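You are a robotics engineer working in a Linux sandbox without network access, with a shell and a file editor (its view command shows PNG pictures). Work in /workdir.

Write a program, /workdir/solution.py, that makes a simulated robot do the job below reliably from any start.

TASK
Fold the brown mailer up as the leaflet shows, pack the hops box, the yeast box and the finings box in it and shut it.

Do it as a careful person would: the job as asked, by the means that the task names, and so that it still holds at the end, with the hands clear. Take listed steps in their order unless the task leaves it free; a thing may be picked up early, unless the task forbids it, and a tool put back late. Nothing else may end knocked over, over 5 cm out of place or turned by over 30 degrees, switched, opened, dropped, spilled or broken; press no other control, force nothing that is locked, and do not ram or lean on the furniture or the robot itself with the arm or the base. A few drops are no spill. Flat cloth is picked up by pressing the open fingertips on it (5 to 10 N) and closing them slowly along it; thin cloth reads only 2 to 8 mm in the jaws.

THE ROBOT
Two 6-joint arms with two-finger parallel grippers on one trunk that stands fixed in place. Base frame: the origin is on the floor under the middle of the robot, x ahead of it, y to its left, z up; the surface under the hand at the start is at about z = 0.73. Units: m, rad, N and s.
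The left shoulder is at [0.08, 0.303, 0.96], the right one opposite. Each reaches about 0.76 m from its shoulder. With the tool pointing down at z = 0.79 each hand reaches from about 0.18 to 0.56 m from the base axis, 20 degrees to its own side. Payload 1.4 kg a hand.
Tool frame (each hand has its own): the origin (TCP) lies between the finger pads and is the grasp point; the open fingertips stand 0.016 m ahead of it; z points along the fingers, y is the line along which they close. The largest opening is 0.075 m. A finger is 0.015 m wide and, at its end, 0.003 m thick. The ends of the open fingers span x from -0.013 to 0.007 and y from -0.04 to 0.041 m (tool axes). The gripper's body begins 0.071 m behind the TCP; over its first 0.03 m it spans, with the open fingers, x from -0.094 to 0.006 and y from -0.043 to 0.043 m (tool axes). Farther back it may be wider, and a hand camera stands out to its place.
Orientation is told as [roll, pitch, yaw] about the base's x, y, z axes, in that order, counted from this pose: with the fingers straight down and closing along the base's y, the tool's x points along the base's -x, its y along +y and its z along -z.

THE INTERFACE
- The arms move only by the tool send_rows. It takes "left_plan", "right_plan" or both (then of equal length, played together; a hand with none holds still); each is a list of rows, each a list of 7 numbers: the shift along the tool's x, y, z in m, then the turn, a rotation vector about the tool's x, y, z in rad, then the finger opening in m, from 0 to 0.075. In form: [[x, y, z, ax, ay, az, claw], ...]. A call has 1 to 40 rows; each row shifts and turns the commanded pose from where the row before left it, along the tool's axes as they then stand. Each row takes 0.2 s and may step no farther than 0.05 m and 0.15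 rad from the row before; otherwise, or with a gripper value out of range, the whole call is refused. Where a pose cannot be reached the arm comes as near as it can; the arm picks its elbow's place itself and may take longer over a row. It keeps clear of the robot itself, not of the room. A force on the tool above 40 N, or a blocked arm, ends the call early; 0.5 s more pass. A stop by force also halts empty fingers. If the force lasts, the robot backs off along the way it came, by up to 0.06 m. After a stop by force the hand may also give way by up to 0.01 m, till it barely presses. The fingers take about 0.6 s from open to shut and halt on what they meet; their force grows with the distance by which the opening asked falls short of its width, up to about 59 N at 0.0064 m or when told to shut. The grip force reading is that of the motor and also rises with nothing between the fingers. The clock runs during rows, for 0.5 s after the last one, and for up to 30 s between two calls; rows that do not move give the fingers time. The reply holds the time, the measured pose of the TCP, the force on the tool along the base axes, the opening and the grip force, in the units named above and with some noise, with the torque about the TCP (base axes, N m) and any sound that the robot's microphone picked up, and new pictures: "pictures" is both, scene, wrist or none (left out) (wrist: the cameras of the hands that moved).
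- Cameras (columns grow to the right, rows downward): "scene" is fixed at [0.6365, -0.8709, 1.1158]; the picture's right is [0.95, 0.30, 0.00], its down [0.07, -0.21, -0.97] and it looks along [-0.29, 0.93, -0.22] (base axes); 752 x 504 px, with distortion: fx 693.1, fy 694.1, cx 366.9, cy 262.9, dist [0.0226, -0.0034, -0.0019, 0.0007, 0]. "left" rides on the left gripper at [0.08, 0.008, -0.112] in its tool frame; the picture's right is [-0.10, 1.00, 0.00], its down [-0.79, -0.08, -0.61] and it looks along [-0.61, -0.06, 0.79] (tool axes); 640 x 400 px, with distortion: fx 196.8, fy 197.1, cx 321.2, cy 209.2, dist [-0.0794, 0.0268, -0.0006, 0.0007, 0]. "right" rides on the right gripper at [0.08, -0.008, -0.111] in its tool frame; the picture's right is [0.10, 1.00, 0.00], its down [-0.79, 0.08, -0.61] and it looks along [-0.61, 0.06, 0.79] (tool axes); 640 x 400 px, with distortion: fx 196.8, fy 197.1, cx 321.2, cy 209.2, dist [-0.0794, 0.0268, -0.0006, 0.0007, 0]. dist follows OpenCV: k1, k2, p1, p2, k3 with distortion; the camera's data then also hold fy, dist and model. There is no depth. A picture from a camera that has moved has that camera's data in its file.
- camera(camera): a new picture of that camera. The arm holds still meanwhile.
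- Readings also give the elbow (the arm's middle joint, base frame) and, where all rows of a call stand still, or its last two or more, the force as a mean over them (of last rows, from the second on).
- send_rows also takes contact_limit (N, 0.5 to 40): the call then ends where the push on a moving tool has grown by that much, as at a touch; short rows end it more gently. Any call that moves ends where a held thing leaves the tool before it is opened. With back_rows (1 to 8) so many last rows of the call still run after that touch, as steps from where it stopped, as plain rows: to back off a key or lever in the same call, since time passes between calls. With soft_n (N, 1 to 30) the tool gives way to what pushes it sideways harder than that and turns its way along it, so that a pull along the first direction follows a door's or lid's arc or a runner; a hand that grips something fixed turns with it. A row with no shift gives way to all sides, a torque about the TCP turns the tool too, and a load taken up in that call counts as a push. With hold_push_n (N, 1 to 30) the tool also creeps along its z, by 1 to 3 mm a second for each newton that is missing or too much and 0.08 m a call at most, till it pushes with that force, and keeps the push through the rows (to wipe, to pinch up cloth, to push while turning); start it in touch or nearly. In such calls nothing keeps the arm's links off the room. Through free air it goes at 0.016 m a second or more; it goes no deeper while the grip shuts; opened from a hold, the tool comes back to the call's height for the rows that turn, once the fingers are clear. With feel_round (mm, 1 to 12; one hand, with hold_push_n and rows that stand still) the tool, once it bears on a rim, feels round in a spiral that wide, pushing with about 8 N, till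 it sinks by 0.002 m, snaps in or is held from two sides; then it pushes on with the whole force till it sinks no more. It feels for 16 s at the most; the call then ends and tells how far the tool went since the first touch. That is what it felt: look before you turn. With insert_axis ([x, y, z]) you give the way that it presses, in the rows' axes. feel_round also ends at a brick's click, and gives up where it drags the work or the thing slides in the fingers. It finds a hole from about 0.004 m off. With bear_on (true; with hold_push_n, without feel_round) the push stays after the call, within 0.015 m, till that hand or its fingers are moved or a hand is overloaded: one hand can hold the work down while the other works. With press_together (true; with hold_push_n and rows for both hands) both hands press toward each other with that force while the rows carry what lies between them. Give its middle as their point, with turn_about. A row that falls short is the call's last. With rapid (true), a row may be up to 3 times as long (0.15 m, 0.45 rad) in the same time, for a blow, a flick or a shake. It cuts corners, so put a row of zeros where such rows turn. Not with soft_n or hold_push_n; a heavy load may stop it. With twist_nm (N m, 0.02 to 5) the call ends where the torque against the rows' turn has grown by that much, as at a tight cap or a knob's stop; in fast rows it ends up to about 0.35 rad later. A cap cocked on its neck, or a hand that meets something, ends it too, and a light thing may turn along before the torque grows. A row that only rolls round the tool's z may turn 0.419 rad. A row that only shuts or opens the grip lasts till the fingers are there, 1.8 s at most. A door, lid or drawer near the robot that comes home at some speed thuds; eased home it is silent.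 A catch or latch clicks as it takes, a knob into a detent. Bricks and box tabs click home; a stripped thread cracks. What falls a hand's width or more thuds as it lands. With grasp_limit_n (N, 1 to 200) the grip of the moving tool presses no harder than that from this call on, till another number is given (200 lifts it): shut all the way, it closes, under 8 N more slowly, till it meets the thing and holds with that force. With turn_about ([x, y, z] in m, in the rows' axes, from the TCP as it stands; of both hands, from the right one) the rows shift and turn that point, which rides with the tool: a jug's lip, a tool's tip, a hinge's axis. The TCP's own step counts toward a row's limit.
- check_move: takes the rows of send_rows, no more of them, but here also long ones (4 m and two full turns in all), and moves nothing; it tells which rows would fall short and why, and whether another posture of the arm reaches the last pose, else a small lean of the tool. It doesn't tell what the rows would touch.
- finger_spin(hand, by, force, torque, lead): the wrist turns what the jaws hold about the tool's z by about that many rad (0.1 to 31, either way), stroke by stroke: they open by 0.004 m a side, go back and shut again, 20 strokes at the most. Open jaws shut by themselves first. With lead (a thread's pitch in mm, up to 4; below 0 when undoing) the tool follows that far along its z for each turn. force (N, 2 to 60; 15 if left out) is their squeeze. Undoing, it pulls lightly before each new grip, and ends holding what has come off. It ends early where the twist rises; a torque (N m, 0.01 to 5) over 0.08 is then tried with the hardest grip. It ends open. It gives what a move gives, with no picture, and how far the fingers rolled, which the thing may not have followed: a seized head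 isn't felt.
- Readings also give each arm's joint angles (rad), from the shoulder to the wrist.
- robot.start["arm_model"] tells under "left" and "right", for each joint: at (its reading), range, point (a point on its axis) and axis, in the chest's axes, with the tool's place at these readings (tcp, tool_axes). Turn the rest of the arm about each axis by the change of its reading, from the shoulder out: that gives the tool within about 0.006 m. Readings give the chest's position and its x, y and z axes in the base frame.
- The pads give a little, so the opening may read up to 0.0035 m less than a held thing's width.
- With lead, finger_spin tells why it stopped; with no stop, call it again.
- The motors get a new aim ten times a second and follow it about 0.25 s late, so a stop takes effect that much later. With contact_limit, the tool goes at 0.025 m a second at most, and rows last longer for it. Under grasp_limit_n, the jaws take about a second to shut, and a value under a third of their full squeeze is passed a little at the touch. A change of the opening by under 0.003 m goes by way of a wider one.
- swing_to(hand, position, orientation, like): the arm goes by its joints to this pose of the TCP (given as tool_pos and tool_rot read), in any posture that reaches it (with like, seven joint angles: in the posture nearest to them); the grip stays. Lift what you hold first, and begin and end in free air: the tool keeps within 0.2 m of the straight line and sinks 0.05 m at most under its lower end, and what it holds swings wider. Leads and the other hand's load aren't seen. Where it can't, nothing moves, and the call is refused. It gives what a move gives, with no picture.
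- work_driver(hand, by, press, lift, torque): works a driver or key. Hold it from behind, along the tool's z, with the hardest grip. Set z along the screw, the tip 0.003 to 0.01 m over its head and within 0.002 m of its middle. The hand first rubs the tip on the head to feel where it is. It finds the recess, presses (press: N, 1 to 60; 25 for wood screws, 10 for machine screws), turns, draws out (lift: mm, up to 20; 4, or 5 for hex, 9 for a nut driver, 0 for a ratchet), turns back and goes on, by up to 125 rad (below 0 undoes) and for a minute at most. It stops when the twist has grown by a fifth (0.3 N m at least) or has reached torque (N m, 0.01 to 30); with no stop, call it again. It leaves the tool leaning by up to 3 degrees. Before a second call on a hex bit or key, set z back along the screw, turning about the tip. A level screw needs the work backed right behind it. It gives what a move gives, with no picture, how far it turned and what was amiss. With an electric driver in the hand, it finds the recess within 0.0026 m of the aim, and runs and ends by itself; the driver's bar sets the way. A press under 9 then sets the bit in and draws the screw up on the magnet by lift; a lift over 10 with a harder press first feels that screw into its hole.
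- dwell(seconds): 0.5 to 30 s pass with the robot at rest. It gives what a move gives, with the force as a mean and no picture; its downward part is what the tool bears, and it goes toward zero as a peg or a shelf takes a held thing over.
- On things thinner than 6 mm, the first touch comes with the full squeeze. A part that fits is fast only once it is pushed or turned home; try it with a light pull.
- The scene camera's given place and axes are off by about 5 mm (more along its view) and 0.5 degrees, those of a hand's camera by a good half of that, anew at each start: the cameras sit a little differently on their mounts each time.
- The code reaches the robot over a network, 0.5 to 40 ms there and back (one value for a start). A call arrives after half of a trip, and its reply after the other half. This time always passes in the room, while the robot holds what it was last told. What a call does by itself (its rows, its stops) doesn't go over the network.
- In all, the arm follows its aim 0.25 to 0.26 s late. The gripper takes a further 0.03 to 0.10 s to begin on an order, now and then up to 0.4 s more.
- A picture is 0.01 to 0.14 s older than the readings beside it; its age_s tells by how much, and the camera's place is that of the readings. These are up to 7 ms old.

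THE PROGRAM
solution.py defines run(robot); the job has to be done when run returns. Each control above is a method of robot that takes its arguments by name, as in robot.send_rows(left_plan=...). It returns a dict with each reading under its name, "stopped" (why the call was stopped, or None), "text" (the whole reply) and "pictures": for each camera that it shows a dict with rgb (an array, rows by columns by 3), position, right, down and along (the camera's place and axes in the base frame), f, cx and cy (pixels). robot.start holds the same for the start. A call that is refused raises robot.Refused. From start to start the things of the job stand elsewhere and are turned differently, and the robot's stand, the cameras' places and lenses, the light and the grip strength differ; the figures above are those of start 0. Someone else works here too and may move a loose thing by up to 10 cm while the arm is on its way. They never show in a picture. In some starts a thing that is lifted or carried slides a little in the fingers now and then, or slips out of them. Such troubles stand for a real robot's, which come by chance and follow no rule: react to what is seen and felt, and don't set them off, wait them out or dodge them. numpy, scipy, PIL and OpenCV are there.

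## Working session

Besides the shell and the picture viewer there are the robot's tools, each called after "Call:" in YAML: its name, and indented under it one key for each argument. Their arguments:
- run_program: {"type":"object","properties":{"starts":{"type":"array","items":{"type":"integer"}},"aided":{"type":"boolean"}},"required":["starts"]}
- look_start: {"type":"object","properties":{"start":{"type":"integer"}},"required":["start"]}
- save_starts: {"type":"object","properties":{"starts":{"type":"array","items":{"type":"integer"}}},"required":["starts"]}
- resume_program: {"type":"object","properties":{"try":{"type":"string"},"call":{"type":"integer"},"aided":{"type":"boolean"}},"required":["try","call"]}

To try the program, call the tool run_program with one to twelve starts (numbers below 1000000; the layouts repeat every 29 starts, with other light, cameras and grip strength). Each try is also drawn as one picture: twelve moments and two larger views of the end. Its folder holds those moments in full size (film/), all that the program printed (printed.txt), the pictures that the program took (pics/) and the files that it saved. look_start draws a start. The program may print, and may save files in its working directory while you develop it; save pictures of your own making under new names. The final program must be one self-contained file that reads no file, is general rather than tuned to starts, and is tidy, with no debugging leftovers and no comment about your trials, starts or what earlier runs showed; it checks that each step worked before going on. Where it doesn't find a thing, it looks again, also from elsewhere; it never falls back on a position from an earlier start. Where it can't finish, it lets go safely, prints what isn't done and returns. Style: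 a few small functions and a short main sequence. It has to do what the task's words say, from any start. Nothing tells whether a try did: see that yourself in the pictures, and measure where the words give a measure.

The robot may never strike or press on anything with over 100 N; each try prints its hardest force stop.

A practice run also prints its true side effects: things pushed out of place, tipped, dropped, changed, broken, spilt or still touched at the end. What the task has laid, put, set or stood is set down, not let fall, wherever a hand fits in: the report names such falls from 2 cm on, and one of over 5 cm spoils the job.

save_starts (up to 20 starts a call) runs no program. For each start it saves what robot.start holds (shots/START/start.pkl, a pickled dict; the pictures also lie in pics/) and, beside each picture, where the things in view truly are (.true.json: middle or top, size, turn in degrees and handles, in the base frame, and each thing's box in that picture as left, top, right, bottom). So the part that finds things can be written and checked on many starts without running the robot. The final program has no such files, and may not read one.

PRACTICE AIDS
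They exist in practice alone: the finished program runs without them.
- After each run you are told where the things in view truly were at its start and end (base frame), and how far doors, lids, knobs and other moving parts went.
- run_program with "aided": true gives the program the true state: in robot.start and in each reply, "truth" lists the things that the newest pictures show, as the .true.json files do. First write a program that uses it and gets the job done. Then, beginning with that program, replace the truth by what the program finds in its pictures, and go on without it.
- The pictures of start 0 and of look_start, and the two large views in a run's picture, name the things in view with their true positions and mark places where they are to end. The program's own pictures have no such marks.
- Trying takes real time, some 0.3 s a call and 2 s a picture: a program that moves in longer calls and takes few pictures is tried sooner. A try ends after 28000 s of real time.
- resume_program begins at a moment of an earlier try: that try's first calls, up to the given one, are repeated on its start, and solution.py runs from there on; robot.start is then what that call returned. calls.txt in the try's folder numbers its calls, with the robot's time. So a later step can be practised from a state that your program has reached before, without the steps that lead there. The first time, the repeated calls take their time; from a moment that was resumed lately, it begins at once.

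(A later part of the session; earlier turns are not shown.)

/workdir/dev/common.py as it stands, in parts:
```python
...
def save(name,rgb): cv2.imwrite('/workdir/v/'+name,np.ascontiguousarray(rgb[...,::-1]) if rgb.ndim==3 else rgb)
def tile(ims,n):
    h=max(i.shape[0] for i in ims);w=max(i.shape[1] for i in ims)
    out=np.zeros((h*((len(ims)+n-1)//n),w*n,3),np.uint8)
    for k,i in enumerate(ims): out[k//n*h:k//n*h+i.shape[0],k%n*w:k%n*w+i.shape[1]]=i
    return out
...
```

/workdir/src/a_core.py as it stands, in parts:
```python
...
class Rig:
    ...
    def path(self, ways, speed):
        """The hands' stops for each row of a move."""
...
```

View /workdir/v/a.png

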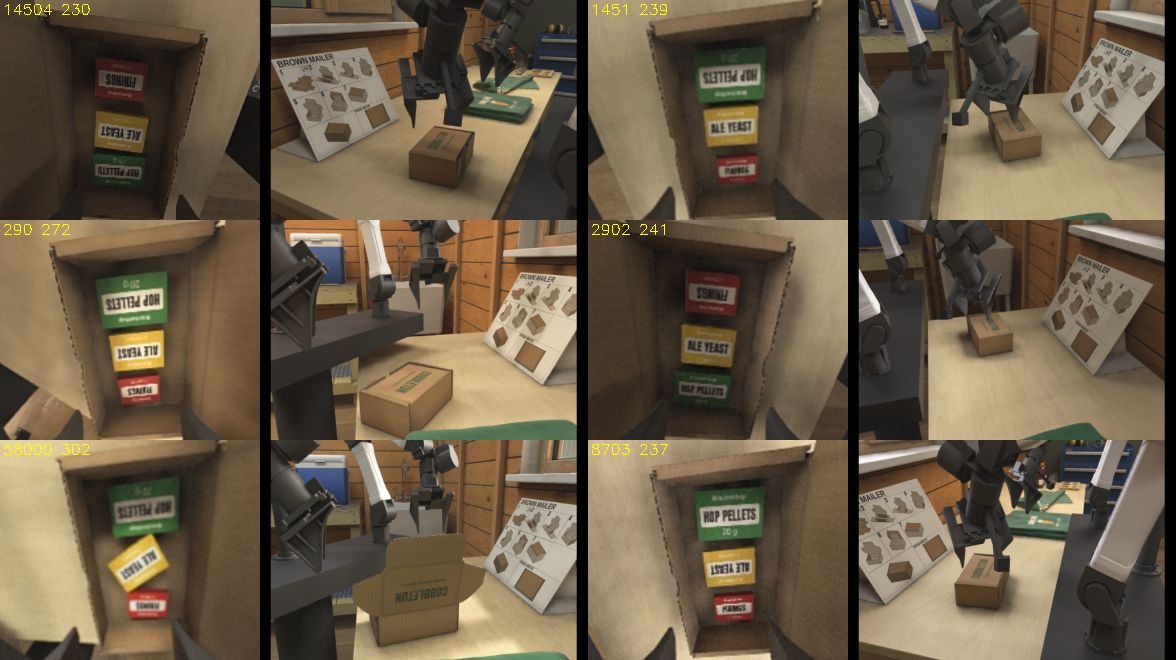

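```bash
cd /workdir && tail -50 runs/099_start58000/calls.txt | cut -c1-200; cat dev/pics.py; cat src/b_card.py
```

```text
216 715.9 s send_rows
217 716.9 s send_rows
218 720.6 s send_rows
219 724.3 s send_rows
220 727.1 s send_rows
221 730.9 s send_rows
222 734.2 s send_rows
223 740.1 s send_rows
224 740.9 s send_rows
225 745.9 s send_rows
226 749.3 s send_rows
227 753.4 s send_rows
228 755.0 s send_rows
229 756.3 s send_rows
230 758.0 s send_rows
231 759.0 s send_rows
232 763.1 s send_rows
233 771.1 s send_rows
234 774.9 s send_rows
235 778.8 s send_rows
236 779.6 s send_rows
237 780.3 s send_rows
238 781.0 s send_rows
239 782.6 s send_rows
240 783.3 s send_rows
241 785.7 s send_rows
242 789.2 s send_rows
243 790.0 s swing_to
244 795.8 s send_rows
245 796.6 s send_rows
246 801.3 s send_rows
247 803.1 s send_rows
248 807.0 s send_rows
249 808.5 s send_rows
250 809.9 s send_rows
251 811.6 s send_rows
252 812.5 s send_rows
253 815.3 s send_rows
254 820.0 s send_rows
255 823.8 s send_rows
256 827.0 s send_rows
257 827.7 s send_rows
258 828.5 s send_rows
259 829.2 s send_rows
260 830.5 s send_rows
261 831.3 s send_rows
262 832.6 s send_rows
263 836.0 s send_rows
264 836.7 s swing_to
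265 837.4 s swing_to
"""python pics.py RUN "[calls]" cam cols [crop x0,y0,x1,y1] [scale]"""
import sys,glob,pickle,cv2,numpy as np
from common import save,tile
r=sorted(glob.glob('/workdir/runs/%s*'%sys.argv[1]))[-1];L=pickle.load(open(r+'/log.pkl','rb'));calls=eval(sys.argv[2]);ims=[]
for e in L:
    for p in e['pictures']:
        if (calls is None or e['n'] in calls) and p['name'] in sys.argv[3]:
            im=p['rgb'].copy()
            if len(sys.argv)>5 and p['name']=='scene': x0,y0,x1,y1=eval(sys.argv[5]);im=im[y0:y1,x0:x1]
            sc=float(sys.argv[6]) if len(sys.argv)>6 else 1
            im=cv2.resize(im,None,fx=sc,fy=sc,interpolation=cv2.INTER_AREA if sc<1 else cv2.INTER_CUBIC)
            if ims: im=cv2.resize(im,ims[0].shape[1::-1])
            cv2.putText(im,'%d %s'%(e['n'],p['name'][0]),(4,16),0,.6,(255,255,0),2);ims.append(im)
save('a.png',tile(ims,int(sys.argv[4])))


# ---------------------------------------------------------------- the mailer

def both_halves(half):
    return half + [(u, -v) for u, v in half[::-1]]


def cut_panels():
    """Each panel of the blank: its parent, a point of its crease, the way it extends, its outline."""
    panels = {
        "base": (None, (0, 0), (1, 0), both_halves([(61.4, 98.3), (-61.4, 98.3)])),
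        "front": ("base", (-61.4, 0), (-1, 0), both_halves([(-61.4, 95), (-130.3, 95)])),
        "back": ("base", (61.4, 0), (1, 0), both_halves([(61.4, 95), (130.4, 95)])),
        "lid": ("back", (130.4, 0), (1, 0), both_halves([(130.4, 87), (250.1, 87)])),
        "tuck": ("lid", (250.1, 0), (1, 0), both_halves([(250.1, 83), (292, 82), (302, 79), (309, 72), (312, 62)]))}
    ear = [(64.5, 95), (64.5, 150), (68, 153.5), (113, 153.5), (126.5, 131), (129.5, 95)]
    inner = [(58, 174.3), (55.5, 242), (44, 242), (43, 245.5), (22, 245.5), (21, 242)]
    wing = [(134, 87), (137, 106), (146, 120), (162, 135), (182, 148), (222, 148), (243, 87)]
    for side in SIDES:
        for name, parent, crease, outline in (
                ("front ear", "front", 95, [(-u, v) for u, v in ear]),
                ("back ear", "back", 95, ear),
                ("outer", "base", 98.3, [(62, 98.3), (62, 167.3), (-62, 167.3), (-62, 98.3)]),
                ("top", ("outer", side), 167.3, [(58, 167.3), (58, 174.3), (-58, 174.3), (-58, 167.3)]),
                ("inner", ("top", side), 174.3, inner + [(-u, v) for u, v in inner[::-1]]),
                ("wing", "lid", 87, wing)):
            panels[name, side] = parent, (0, crease * side), (0, side), [(u, v * side) for u, v in outline]
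    return panels


def rim_of(outline, spacing=5):
    """Points along an outline and the outward direction at each."""
    corners = np.array(outline, float)
    sense = np.sign(cv2.contourArea(corners.astype(np.float32), oriented=True))
    points, normals = [], []
    for a, b in zip(corners, np.roll(corners, -1, 0)):
        length = np.linalg.norm(b - a)
        count = int(length / spacing) if length > 7.5 else 0
        for k in range(count):
            points.append((*(a + (b - a) * (k + 0.5) / count), 1.5))
            normals.append(np.array([b[1] - a[1], a[0] - b[0], 0]) * sense / length)
    return np.array(points), np.array(normals)


PANELS = cut_panels()
RIMS = {name: rim_of(panel[3]) for name, panel in PANELS.items()}
# Along a crease or a slit the rims of two panels lie together; each then counts by half.
RIM_SHARES = np.concatenate([
    np.where(cdist(points, np.vstack([RIMS[other][0] for other in RIMS if other != name])).min(1) < 4, 0.5, 1)
    for name, (points, _) in RIMS.items()])
HULLS = {name: rim_of(cv2.convexHull(np.float32(panel[3]))[:, 0], 7.5) for name, panel in PANELS.items()}
HULLS = {name: np.unique(np.c_[n, (p * n).sum(1)].round(4), axis=0) for name, (p, n) in HULLS.items()}


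class Mailer:
    """Where the mailer lies (x, y, yaw) and how far each crease is folded."""

    def __init__(self, place, folds=None):
        self.place = np.array(place, float)
        self.folds = dict(folds or dict.fromkeys(PANELS, 0.0))

    def frames(self):
        """For each panel, the frame that takes it from the flat blank to where it is."""
        frames = {None: on_table(*self.place)}
        for name, (parent, crease, way, _) in PANELS.items():
            axes = turned(np.radians(self.folds[name]) * np.array([way[1], -way[0], 0]))
            pivot = np.array([*crease, 1.5])
            frames[name] = frames[parent] @ frame(pivot - axes @ pivot, axes)
        del frames[None]
        return frames

    def rims(self):
        """Points on the panels' rims, with the outward direction and the face's normal at each."""
        parts = [(carry(matrix, RIMS[name][0]), RIMS[name][1] @ matrix[:3, :3].T,
                  np.tile(matrix[:3, 2], (len(RIMS[name][0]), 1))) for name, matrix in self.frames().items()]
        return [np.concatenate(column) for column in zip(*parts)]

    def hit(self, eye, points):
        """How far beyond each point the ray from the eye first meets card."""
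        nearest = np.full(len(points), np.inf)
        for name, matrix in self.frames().items():
            start, rays = carry(np.linalg.inv(matrix), eye), (points - eye) @ matrix[:3, :3]
            reach = (1.5 - start[2]) / (rays[:, 2] + 1e-9)
            spots = start + rays * reach[:, None]
            met = (reach > 0) & (spots @ HULLS[name][:, :3].T < HULLS[name][:, 3] + 0.5).all(1)
            nearest[met] = np.minimum(nearest, reach)[met]
        return (nearest - 1) * np.linalg.norm(points - eye, axis=1)

    def stop(self, side, u, v, z, yaw=0, lean=0, pitch=0, opening=0, finger=0, push=(0, 0, 0)):
        """A stop for a hand, given for the left side in the mailer's axes and mirrored for the right.

        With finger +1 or -1 the place is that of the pad on the hand's +y or -y side."""
        middle = np.array([u, v, z]) - hand_axes(yaw, lean, pitch)[:, 1] * finger * opening / 2
        place = carry(on_table(*self.place), middle * (1, side, 1))
        force = on_table(*self.place)[:3, :3] @ np.multiply(push, (1, side, 1))
        return np.r_[place, self.place[2] + yaw * side, lean * side, pitch, opening, force]

    def stop_on(self, side, folds, point, angles, opening=0, finger=0, push=(0, 0, 0)):
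        """A stop that is given on the flat blank and goes along with the last of these folded panels."""
        folds = {name if name in PANELS else (name, LEFT): angle for name, angle in folds.items()}
        panel = Mailer((0, 0, 0), dict.fromkeys(PANELS, 0) | folds).frames()[list(folds)[-1]]
        axes = panel[:3, :3] @ hand_axes(*angles) @ FINGERS_DOWN
        return self.stop(side, *carry(panel, point), *Rotation.from_matrix(axes).as_euler("ZXY", degrees=True),
                         opening, finger, push)


# ---------------------------------------------------------------- seeing the card

class Edges:
    """The edges in a picture that may have card behind them, sorted by the way they face."""

    def __init__(self, picture):
        shade = picture.logs[..., 1:].mean(2)
        slope = np.stack([cv2.Sobel(shade, -1, 1, 0), cv2.Sobel(shade, -1, 0, 1)]) / 8
        size = np.hypot(*slope)
        least = 1000 * max(0.016, 2.2 * np.percentile(size, 35))
        y, x = np.nonzero(cv2.Canny(*np.int16(slope * 1000), least, 1.8 * least, L2gradient=True))
        pixels, facing = np.c_[x, y], (slope[:, y, x] / size[y, x]).T
        before, after = sample(size, pixels - facing), sample(size, pixels + facing)
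        peak = np.clip((after - before) / (4 * size[y, x] - 2 * (before + after) + 1e-9), -0.7, 0.7)
        spots = pixels + facing * peak[:, None]
        dark, light = (sample(picture.logs, spots + step * facing) @ [[1, 1], [0, -1], [-1, 0]] for step in (-2.5, 2.5))
        warm = dark[:, 0] > 0.22
        likely = np.r_[warm, warm & (light[:, 0] > 0.22) & (np.abs(dark[:, 1] - light[:, 1] - 0.08) > 0.045)]
        pixels, facing = np.r_[pixels, pixels][likely], np.r_[facing, -facing][likely]
        self.spots = np.r_[spots, spots][likely]
        self.nearest = np.zeros((16, *size.shape), np.min_scalar_type(len(pixels)))
        for k, nearest in enumerate(self.nearest):
            members = np.flatnonzero(facing @ (cos(22.5 * k), sin(22.5 * k)) > cos(24))
            index = np.full(size.shape, -1)
            index[0, 0], index[pixels[members, 1], pixels[members, 0]] = 0, members
            _, labels = cv2.distanceTransformWithLabels(np.uint8(index < 0), cv2.DIST_L2, 5,
                                                        labelType=cv2.DIST_LABEL_PIXEL)
            nearest[:] = index[index >= 0][labels - 1]

    def near(self, pixels, facing):
        """For each pixel, the nearest edge that faces the same way."""
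        way = np.round(np.arctan2(facing[..., 1], facing[..., 0]) * 8 / np.pi).astype(int)
        x, y = np.moveaxis(np.clip(pixels + 0.5, 0, np.array(self.nearest.shape[:0:-1]) - 1).astype(int), -1, 0)
        return self.spots[self.nearest[way, y, x]]


class Outline:
    """The rims of the card that should show in a picture, each paired with the nearest edge in it."""

    def __init__(self, picture, camera, mailer):
        points, outward, faces = mailer.rims()
        eye = camera[:3, 3]
        along = np.cross(outward, faces)
        beyond = np.cross(along, points - eye)
        beyond *= (np.sign((beyond * outward).sum(1)) / np.linalg.norm(beyond, axis=1))[:, None]
        along *= np.sign((np.cross(beyond, along) * (points - eye)).sum(1))[:, None]
        offsets = faces * 1.5 * np.sign((faces * beyond).sum(1))[:, None]
        points = points + offsets
        pixels = picture.project(camera, points)
        index = np.flatnonzero(picture.shows(pixels) > sample(picture.hand_mask, pixels))
        for margin in (1.5, 5):
            index = index[mailer.hit(eye, (points + beyond * margin)[index]) > 12]
        self.picture, self.index, self.offsets = picture, index, offsets[index]
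        self.ends = np.array([points[index], (points + along)[index]])
        self.facing, self.found, self.gaps = self.pair(camera, self.ends)
        rays = points[index] - eye
        face_on = np.abs((faces[index] * rays).sum(1)) / np.linalg.norm(rays, axis=1)
        length = np.linalg.norm(np.subtract(*picture.project(camera, self.ends)), axis=1)
        self.weights = RIM_SHARES[index] * np.minimum(2 * length, 1) * np.minimum(5 * face_on, 1)

    def pair(self, camera, ends):
        """For short pieces of rim: the way they face in the picture, the nearest edges and how far off those are."""
        pixels, onward = self.picture.project(camera, ends)
        facing = (onward - pixels)[..., ::-1] * (1, -1)
        facing /= np.linalg.norm(facing, axis=-1, keepdims=True) + 1e-9
        found = self.picture.edges.near(pixels, facing)
        return facing, found, np.linalg.norm(found - pixels, axis=-1)

    def misses(self, camera, points, within):
        """How far (pixels) the rim points are from their edges, leaving out those that found none near by."""
        pixels = self.picture.project(camera, points[self.index] + self.offsets)
        return ((pixels - self.found) * self.facing).sum(1)[self.gaps < within]


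def robust_fit(misses, values, usual, spread, noise, outlier=1, rounds=4):
    """Values that make the misses small, heeding outliers little, and their covariance."""
    for _ in range(rounds):
        now = misses(values)
        slopes = np.array([(misses(values + step) - now) / step.sum() for step in np.diag(spread * 1e-3)]).T
        weights = 1 / (noise ** 2 + (now / outlier) ** 2)
        covariance = np.linalg.inv(slopes.T @ (slopes * weights[:, None]) + np.diag(spread ** -2.0))
        values = values - covariance @ (slopes.T @ (weights * now) + (values - usual) / spread ** 2)
    return values, covariance


def search(pictures, mailer, reach, swing, step=10):
    """Move the mailer to the place, within so many mm and degrees, where its outline best fits the pictures."""
    outlines = [Outline(picture, picture.camera(), mailer) for picture in pictures]
    steps = np.arange(-reach, reach + 1, step)
    shifts = np.stack(np.meshgrid(steps, steps, 0), -1).reshape(-1, 3)
    places, scores = [], []
    for turn in np.arange(-swing, swing + 0.1, step * 0.4):
        motion = on_table(*(mailer.place + (0, 0, turn))) @ np.linalg.inv(on_table(*mailer.place))
        gaps = [outline.pair(outline.picture.camera(), carry(motion, outline.ends[:, None, ::2]) + shifts[:, None])[2]
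                for outline in outlines]
        places.extend(mailer.place + shifts + (0, 0, turn))
        scores.extend((1 / (1 + (np.hstack(gaps) / (0.45 * step)) ** 2)).sum(1))
    mailer.place = places[np.argmax(scores)]


def support(pictures, mailer, blur=1.5):
    """How much of the outline finds an edge in the pictures, and how much of it should show."""
    outlines = [Outline(picture, picture.camera(), mailer) for picture in pictures]
    return np.sum([(outline.weights @ np.exp(-(outline.gaps / blur) ** 2 / 2), outline.weights.sum())
                   for outline in outlines], 0)


def merit(pictures, mailer, blur=1.5):
    return support(pictures, mailer, blur) @ (1, -0.35)


def refine(pictures, mailer, names):
    """Adjust the mailer's place and these folds till its outline lies on the edges near by."""
    def posed(values):
        return Mailer(values[:3], mailer.folds | dict(zip(names, values[3:])))

    def misses(values):
        points = posed(values).rims()[0]
        return np.concatenate([outline.misses(camera, points, within) for outline, camera in zip(outlines, cameras)])

    values = usual = np.r_[mailer.place, [mailer.folds[name] for name in names]]
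    cameras = [picture.camera() for picture in pictures]
    for within in (6, 4, 2.5):
        outlines = [Outline(picture, camera, posed(values)) for picture, camera in zip(pictures, cameras)]
        values, _ = robust_fit(misses, values, usual, np.full(len(values), 5.0), within / 3, rounds=2)
    return posed(values)


def track(pictures, mailer, ranges, reach=40):
    """The mailer as the pictures show it, within reach of where it was and with folds within these ranges."""
    mailer = Mailer(mailer.place, mailer.folds)
    search(pictures, mailer, reach, 0.4 * min(reach, 100), 8)
    for blur in (2.5, 1.5):
        mailer = refine(pictures, mailer, ranges)
        for name, (low, high) in ranges.items():
            options = [Mailer(mailer.place, mailer.folds | {name: angle}) for angle in np.arange(low, high, 4)]
            mailer = max(options + [mailer], key=lambda option: merit(pictures, option, blur))
    return refine(pictures, mailer, ranges)


def place_camera(picture, mailer):
    """Where the camera truly is, going by the flat blank: its frame, the covariance, the edges that agree."""
    camera, points, error = picture.camera(), mailer.rims()[0], np.zeros(6)
    for within in (24, 20, 16, 12, 8, 5, 3, 2):
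        outline = Outline(picture, camera @ nudge(error), mailer)
        spread = np.r_[[12] * 3, [0.05] * 3] * (0.45 if within > 6 else 1)
        error, covariance = robust_fit(lambda x: outline.misses(camera @ nudge(x), points, within), error, 0, spread,
                                       max(0.5, within / 6))
    return camera @ nudge(error), covariance, int((outline.gaps < 1.2).sum())


def finger_marks(picture):
    """Points on the fingertips, in the hand's frame, with the pixels at which they show."""
    for finger in (1, -1):
        mark = np.array([7.2, finger * (picture.opening / 2 + 1.1), -3])
        x, y = np.round(picture.project(picture.mount, mark)).astype(int) - 14
        crop = cv2.resize(picture.rgb[y:y + 28, x:x + 28].max(2).astype(np.float32), None, fx=5, fy=5,
                          interpolation=cv2.INTER_CUBIC)
        dark, light = np.percentile(crop[-20:], 8), np.median(crop[:50])
        mask = crop < (dark + light) / 2
        top = np.argmax(mask.sum(1) >= 6)
        if light > 2 * dark and 5 < top < 120 and 6 <= mask[top + 6].sum() < 40:
            yield mark, np.array([x, y]) + (np.array([np.flatnonzero(mask[top + 6]).mean(), top]) - 2) / 5


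def calibrate(rig, mailer, sightings):
    """Fit both arms' errors and the blank's place to pictures of the flat blank.

    A sighting is a picture, the camera's frame in the mailer's axes and that frame's covariance."""
    arms, size = list(rig.arms.values()), len(TRIM_USUAL)
    slack = np.diag(np.r_[[0.4] * 3, [0.0015] * 3] ** 2)
    weights = [np.linalg.cholesky(np.linalg.inv(4 * covariance + slack)).T for _, _, covariance in sightings]
    marks = [(picture, *mark) for picture, _, _ in sightings if picture.opening > 70 for mark in finger_marks(picture)]

    def misses(values):
        trims = {arm: TRIM_USUAL + TRIM_SPREAD * values[k * size:(k + 1) * size] for k, arm in enumerate(arms)}
        blank = on_table(*(mailer.place + values[-3:]))
        views = [weight @ difference(blank @ camera, picture.camera(trims[picture.arm]))
                 for (picture, camera, _), weight in zip(sightings, weights)]
        tips = [(picture.project(picture.mount @ nudge(trims[picture.arm][12:18]), mark) - pixel) / 0.5
                for picture, mark, pixel in marks]
        return np.concatenate(views + tips)

    values = np.concatenate([(arm.trim - TRIM_USUAL) / TRIM_SPREAD for arm in arms] + [np.zeros(3)])
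    for outlier in (30, 6, 3, 2.5):
        values, _ = robust_fit(misses, values, 0, np.r_[np.ones(2 * size), 50, 50, 10], 1, outlier, rounds=1)
    for k, arm in enumerate(arms):
        arm.trim = TRIM_USUAL + TRIM_SPREAD * values[k * size:(k + 1) * size]
    quality = np.median(np.abs(misses(values)))
    mailer.place += values[-3:]
    note('calibrated', len(sightings), round(quality, 2), round(np.percentile(np.abs(misses(np.r_[values[:-3], 0, 0, 0])), 90), 2)) if len(sightings) > 6 else 0  #D
    return quality
```

```bash
cd /workdir && cat > dev/rp.py <<'E'
"""python rp.py RUNDIR n1,n2,... [cols] : tile the pictures of a clean run"""
import sys,glob,cv2,numpy as np,os
from common import save,tile
r=sorted(glob.glob('/workdir/runs/%s*'%sys.argv[1]))[-1];ims=[]
for n in sys.argv[2].split(','):
    for f in sorted(glob.glob(r+'/pics/%03d_*.png'%int(n))):
        im=cv2.imread(f)[...,::-1].copy(); im=cv2.resize(im,(560,350)); cv2.putText(im,os.path.basename(f),(4,16),0,.6,(255,255,0),2);ims.append(im)
save('a.png',tile(ims,int(sys.argv[3]) if len(sys.argv)>3 else 2))
E
cd dev && python rp.py 099_start58000 289,301,302,311; ls ../runs/099_start58000/pics/*.png | xargs -n1 basename | tr '\n' ' '; sed -n 185,216p ../runs/099_start58000/calls.txt | tr '\n' ';'; cat ../src/f_pack.py
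```

```text
000_left.png 000_right.png 000_scene.png 003_left.png 003_right.png 004_left.png 004_right.png 006_left.png 006_right.png 007_left.png 007_right.png 009_left.png 009_right.png 010_left.png 010_right.png 012_left.png 012_right.png 014_left.png 014_right.png 015_left.png 015_right.png 017_left.png 017_right.png 018_left.png 018_right.png 020_left.png 020_right.png 021_left.png 021_right.png 023_left.png 023_right.png 024_left.png 024_right.png 026_left.png 026_right.png 027_left.png 027_right.png 028_left.png 028_right.png 031_left.png 043_left.png 054_left.png 064_left.png 064_right.png 070_left.png 070_right.png 072_left.png 072_right.png 073_left.png 073_right.png 074_left.png 074_right.png 076_left.png 076_right.png 077_left.png 077_right.png 078_left.png 078_right.png 080_left.png 080_right.png 081_left.png 081_right.png 082_left.png 082_right.png 084_left.png 084_right.png 085_left.png 085_right.png 086_left.png 086_right.png 088_left.png 088_right.png 089_left.png 089_right.png 090_left.png 090_right.png 097_left.png 097_right.png 105_left.png 105_right.png 122_left.png 122_right.png 128_left.png 128_right.png 137_left.png 137_right.png 142_left.png 158_left.png 158_right.png 164_left.png 176_left.png 176_right.png 190_left.png 190_right.png 204_left.png 204_right.png 208_left.png 215_left.png 217_left.png 219_left.png 232_left.png 232_right.png 236_right.png 243_right.png 253_left.png 253_right.png 254_left.png 263_left.png 263_right.png 264_left.png 264_right.png 267_left.png 269_left.png 278_left.png 278_right.png 280_left.png 280_right.png 289_left.png 289_right.png 291_left.png 301_left.png 301_right.png 302_left.png 302_right.png 311_left.png 311_right.png 185 620.7 s send_rows;186 623.6 s send_rows;187 625.2 s send_rows;188 627.7 s send_rows;189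 630.9 s send_rows;190 638.6 s send_rows;191 641.9 s send_rows;192 643.1 s send_rows;193 644.2 s send_rows;194 649.2 s send_rows;195 650.5 s send_rows;196 651.6 s send_rows;197 653.2 s send_rows;198 656.3 s send_rows;199 660.7 s send_rows;200 666.2 s send_rows;201 671.3 s send_rows;202 673.7 s send_rows;203 677.1 s send_rows;204 678.5 s send_rows;205 681.5 s send_rows;206 683.0 s send_rows;207 686.2 s send_rows;208 689.3 s send_rows;209 699.8 s send_rows;210 700.6 s send_rows;211 705.5 s send_rows;212 707.7 s send_rows;213 711.3 s send_rows;214 712.9 s send_rows;215 714.2 s send_rows;216 715.9 s send_rows;

# ---------------------------------------------------------------- the boxes

# Where along v each box goes in the mailer, in the order of packing.
BOX_SLOT = {"hops": 51, "yeast": -5, "finings": -57}
# Places from which the hands look for a box: x, y, z, yaw, lean and pitch of the left one.
LOOKOUTS = ((480, 260, 190, 0, 0, -25), (350, 330, 200, 0, 0, -5), (260, 330, 190, 0, 0, 15),
            (190, 450, 190, 40, 0, 12), (200, 500, 120, 55, 0, 18),
            (420, 340, 200, 40, 0, -15), (520, 240, 200, -45, 0, -25))
CARRY_HEIGHT = 50
BESIDE_LID = 215


def side_for(rig, place):
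    return LEFT if place[1] > rig.lane else RIGHT


def heading(arm, place):
    return np.degrees(np.arctan2(place[1] - arm.foot[1, 3], place[0] - arm.foot[0, 3]))


def grasp_for(arm, name, place, goal=None):
    """The easiest stop at which a hand can take a box across its width, and then set it down at a goal."""
    def room(stop):
        ends = [stop] if goal is None else [stop, np.r_[goal[:2], 0, goal[2], 0, stop[5:]]]
        return min(0.12, *(arm.room(at_height(end, z)) for end in ends for z in (5, CARRY_HEIGHT)))

    ahead = heading(arm, place)
    yaw = ahead + (place[2] - ahead + 90) % 180 - 90
    options = sorted(product(range(-24, 25, 8), (0, 5, -5, 9, -9), range(30, -51, -5)),
                     key=lambda option: abs(option[0]) + 3 * abs(option[1]) + abs(option[2] + 25))
    opening = BOX_SIZE[name][1] + 24
    return max((np.r_[place[:2], 5 + abs(lean) / 3, yaw + skew, lean, pitch, min(opening + abs(skew), 75), 0, 0, 0]
                for skew, lean, pitch in options), key=room)


def beside(rig, side, x, y, pitch=-25, opening=0):
    """A stop at carrying height near a place, with the hand turned straight ahead and clear of the standing lid."""
    y = rig.lane + side * max(side * (y - rig.lane), BESIDE_LID)
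    return np.array([np.clip(x, 380, 540), y, CARRY_HEIGHT, 0, 0, pitch, opening, 0, 0, 0], float)


def find_box(rig, name):
    """Look for a box on the table, from one place after another."""
    for lookout in LOOKOUTS:
        stops = {side: Mailer((0, rig.lane, 0)).stop(side, *lookout, 75) for side in SIDES}
        travel(rig, stops, pictures="wrist")
        place = spot_box(rig.pictures(), name)
        if place is not None:
            travel(rig, {side: rest_stop(rig, side) for side in SIDES})
            return place
    raise Trouble(f"the {name} box is not to be seen")


def take_box(rig, side, name, grasp, near):
    """Close the jaws on a box and lift it to a stop near by."""
    width = BOX_SIZE[name][1]
    rig.move({side: [at_height(grasp, 45)]})
    rig.move({side: [grasp] + [opened(grasp, 0)] * 7}, speed=40, grasp_limit_n=25)
    rig.move({side: [opened(at_height(grasp, 40), 0), opened(near, 0)]}, speed=120)
    check_grip(rig, side, width - 6, width + 4)
    rig.arms[side].way_back = [opened(stop, 0) for stop in (at_height(near, 100), at_height(grasp, 40), grasp)]


def pick(rig, name, place, goal=None):
    """Take a box that was last seen at a place, after a close look at it; the side of the hand that holds it."""
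    just_found = None
    for _ in range(6):
        side = side_for(rig, place)
        arm = rig.arms[side]
        grasp = grasp_for(arm, name, place, goal)
        near = beside(rig, side, *grasp[[0, 1, 5, 6]])
        rig.move({side: [rest_stop(rig, side), at_height(near, 70)] + [at_height(grasp, CARRY_HEIGHT)] * 5},
                 pictures="wrist")
        seen = spot_box(rig.pictures(), name)
        report_box(name, seen, grasp)  #D
        seen = just_found if seen is None else seen
        if seen is not None and np.linalg.norm(seen[:2] - place[:2]) < 20 and abs(sin(seen[2] - place[2])) < 0.3:
            grasp[[0, 1, 3]] += *(seen - place)[:2], (seen[2] - place[2] + 90) % 180 - 90
            with suppress(Interrupted):
                take_box(rig, side, name, grasp, near)
                return side
        here = arm.standing(75)
        rig.move({side: [here] * 3 + [at_height(here, CARRY_HEIGHT), near, rest_stop(rig, side)]}, grasp_limit_n=200)
        just_found = find_box(rig, name) if seen is None else None
        place = just_found if seen is None else seen
    raise Trouble(f"the {name} box cannot be picked up")


def set_down(rig, side, name, stop, up):
    """Lower the box in a hand to a stop, let it go and rise to another stop."""
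    arm, width = rig.arms[side], BOX_SIZE[name][1]
    check_grip(rig, side, width - 6, width + 4)
    with suppress(Interrupted):
        rig.move({side: [stop]}, speed=30)  #D set
    if arm.tip[2, 3] > stop[2] + 15:
        raise Interrupted("the box does not get down")
    arm.way_back = []
    rig.move({side: [opened(stop, width + 5)] * 3 + [opened(up, width + 5)]}, speed=80, grasp_limit_n=200)


def choose_lane(rig, mailer, free):
    """Choose the lane so that the blank and the hands have room; the place for the blank while it is flat."""
    def cost(place):
        x, y, yaw = place
        flat = cells_under_blank((x + 12, y, yaw)) & (GRID[..., 0] > x - 30)
        flaps, hands = (cells_in((WORK_X, y, 0), -60, 70, -span, span) for span in (275, 340))
        pressed = cells_in(place, -25, 45, -205, -185)
        return np.sum((flat | flaps) & ~free | hands & clutter) + 3 * np.sum(pressed & ~free) + abs(y) + 4 * yaw - x / 2

    parts = cv2.connectedComponents(np.uint8(free))[1]
    clutter = cells_under(GRID[parts == parts[cells_under_blank(mailer.place)].max()]) & ~free
    square, askew = product(range(265, 326, 10), range(-80, 81, 10), [0]), product((290, 310), (60, 80, 100), [14])
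    place = min([*square, *askew], key=cost)
    rig.lane = min(place[1], 80)
    return np.array(place, float)


def cells_in(place, near, far, right, left):
    """The cells of a rectangle that is given in the axes of a place."""
    return cells_under(carry(on_table(*place), list(product((near, far), (right, left), [0]))))


def cells_under_box(name, place):
    return cells_under(carry(on_table(*place), CORNERS * BOX_SIZE[name]))


def barred(rig, name, place):
    """Whether the standing lid would be in the way of the hand that takes a box at a place, or the grasp awkward."""
    grasp = grasp_for(rig.arms[side_for(rig, place)], name, place)
    x, y, _ = carry(hand_frame(grasp), CAMERA_END)
    return abs(grasp[1] - rig.lane) < 175 or abs(grasp[5] + 30) > 10 or x < WORK_X + 150 and abs(y - rig.lane) < 190


def clear_the_way(rig, mailer, boxes, free, place):
    """Set aside each box that the card or the hands would sweep, or that the standing lid would bar the way to."""
    y = rig.lane
    busy = np.any([cells_under_blank(passed) for passed in np.linspace(mailer.place, place, 9)]
                  + [cells_in((0, y, 0), place[0] - 135, TIPPING_X + 75, -255, 255), cells_in(place, 165, 285, 0, 245),
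                     cells_in((WORK_X, y, 0), -35, 55, -300, 300)], axis=0)
    for name in sorted(boxes, key=lambda name: -abs(boxes[name][1] - y)):
        for _ in range(3):
            if not barred(rig, name, boxes[name]) and not (cells_under_box(name, boxes[name]) & busy).any():
                break
            others = np.any([cells_under_box(other, place) for other, place in boxes.items() if other != name], axis=0)
            try:
                boxes[name] = park(rig, name, boxes[name], ~(grown(~free, 20) | busy | grown(others, 30)))
                break
            except Interrupted:
                let_go(rig)
                boxes[name] = find_box(rig, name)


def park(rig, name, place, free):
    """Move a box to the nearest free spot within easy reach; its place there."""
    arm = rig.arms[side_for(rig, place)]
    room = cv2.distanceTransform(np.uint8(free), cv2.DIST_L2, 5) * 5
    reach = np.linalg.norm((GRID - arm.foot[:3, 3])[..., :2], axis=2)
    lack = (np.maximum(42 - room, 0) + np.maximum(BESIDE_LID - arm.side * (GRID[..., 1] - rig.lane), 0)
            + np.maximum(np.abs(reach - 470) - 130, 0) + np.maximum(330 - GRID[..., 0], 0))
    cost = 9 * lack ** 2 + 2 * np.maximum(60 - room, 0) + np.linalg.norm(GRID[..., :2] - place[:2], axis=2)
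    spot = GRID[np.unravel_index(cost.argmin(), cost.shape)]
    goal = np.r_[spot[:2], heading(arm, spot)]
    note("park", name, place, goal, lack.ravel()[cost.argmin()])  #D
    side = pick(rig, name, place, goal)
    stop = np.r_[goal[:2], 5, goal[2], 0, rig.arms[side].stop[5:]]
    rig.move({side: [at_height(stop, CARRY_HEIGHT), at_height(stop, 20)]}, speed=120)
    set_down(rig, side, name, stop, at_height(stop, CARRY_HEIGHT))
    rig.move({side: [rest_stop(rig, side)]})
    return goal


def put_in(rig, mailer, side, name):
    """Carry the box that a hand holds over the side wall and lower it straight into the mailer."""
    def inside(z, opening=0):
        u, aslant = -3 - 0.6 * (pitch + 25), sin(lean) * max(z - 20, 0)
        return mailer.stop(side, u, (v - aslant) * side, z, 0, lean * side, pitch, opening)

    (length, width, _), v, taken = BOX_SIZE[name], BOX_SLOT[name], rig.arms[side].stop[5]
    lean, pitch = v / 5, np.clip(taken, -35, -20)
    floor = 8 + (abs(sin(lean)) * width + abs(sin(pitch - taken)) * length) / 2
    rig.move({side: [mailer.stop(side, -10, BESIDE_LID, CARRY_HEIGHT, 0, 0, pitch),
                     mailer.stop(side, -20, 190, floor + 90, 0, 0, pitch), inside(floor + 90)]}, speed=150)  #D above
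    rig.move({side: [inside(floor + 18)]}, speed=80)
    set_down(rig, side, name, inside(floor), inside(floor + 18))
    rig.move({side: [inside(95, width)]})


def look_inside(rig, mailer, name):
    """The place of a box as it shows from above the mailer; None if it does not show."""
    side = LEFT if mailer.place[1] > 0 else RIGHT
    above = mailer.stop(side, -12, -15, 140, -90, 0, 0, 75)
    rig.move({side: [at_height(above, 170), above], -side: [rest_stop(rig, -side)] * 2}, pictures="wrist")
    seen = spot_box(rig.pictures(), name, 3)
    report_box(name, seen, mailer.place)  #D
    rig.move({side: [at_height(above, 170), rest_stop(rig, side)]})
    return seen


def pack(rig, mailer, name, place):
    """Put a box in the mailer and see that it lies there."""
    for _ in range(3):
        if (np.abs(mailer.place - (WORK_X, rig.lane, 0)) > (35, 30, 10)).any():
            attempt(rig, mailer, {}, move_by_lid, LEFT if mailer.place[1] > 0 else RIGHT, WORK_X)
        attempt(rig, mailer, {}, put_in, pick(rig, name, place), name)
        seen = look_inside(rig, mailer, name)
        place = find_box(rig, name) if seen is None else seen
        if np.linalg.norm(place[:2] - mailer.place[:2]) < 85:
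            return
    raise Trouble(f"the {name} box does not stay in the hand")
```

View /workdir/v/a.png

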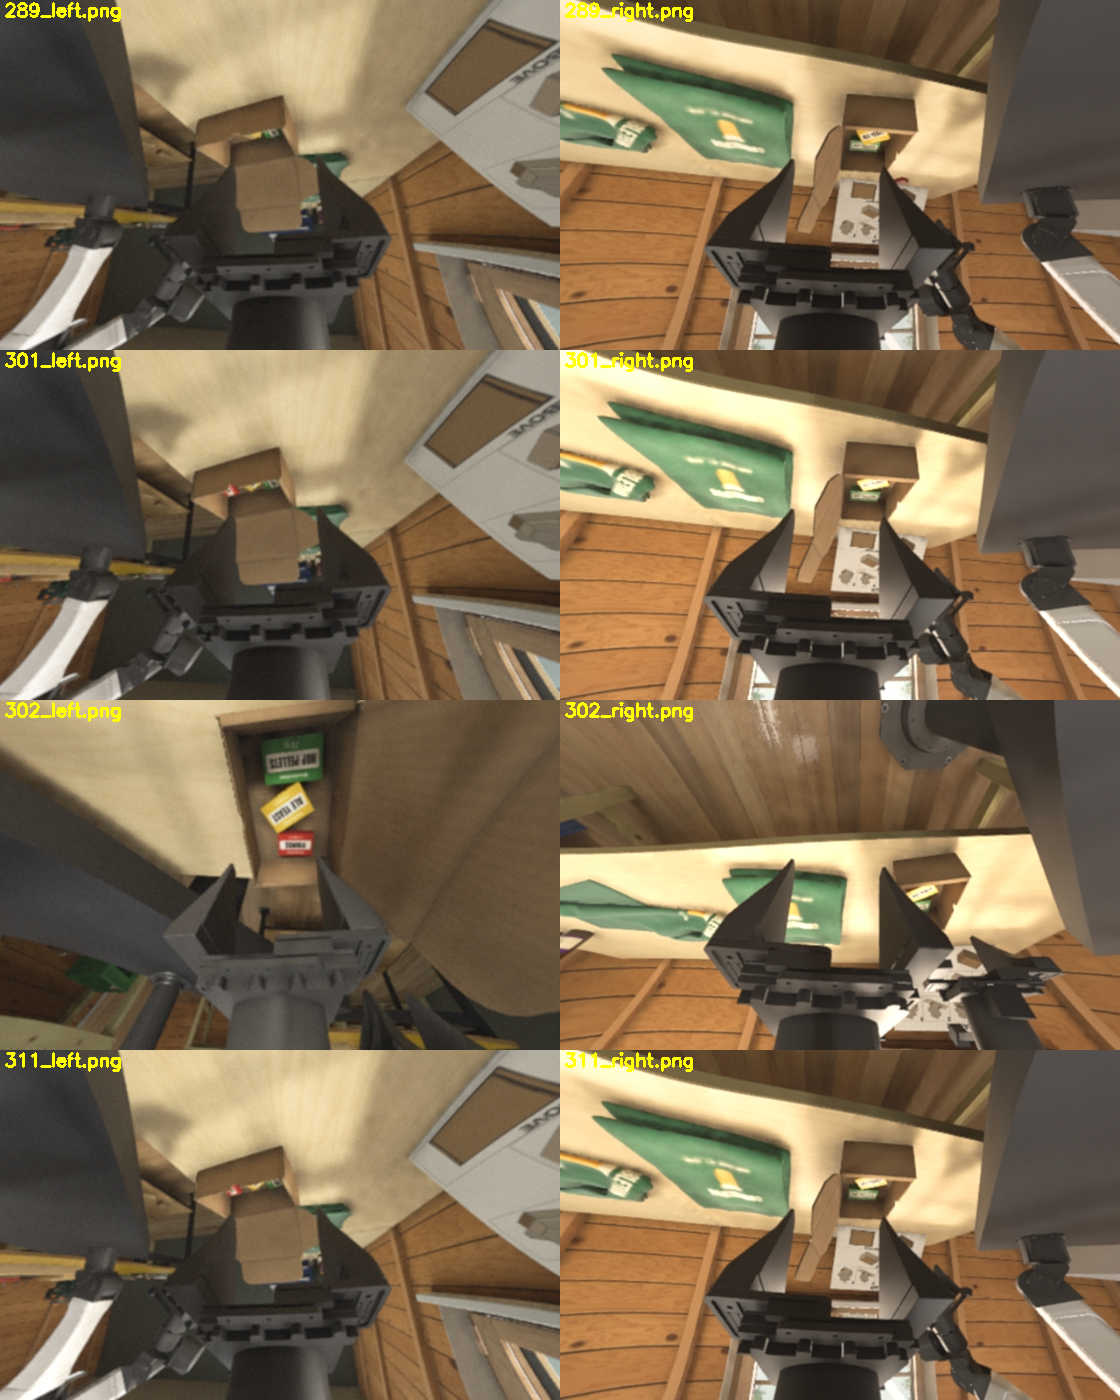

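```bash
cd /workdir/dev && python rp.py 099_start58000 232,253,263,264,278,280 3
```

```text
(no output)
```

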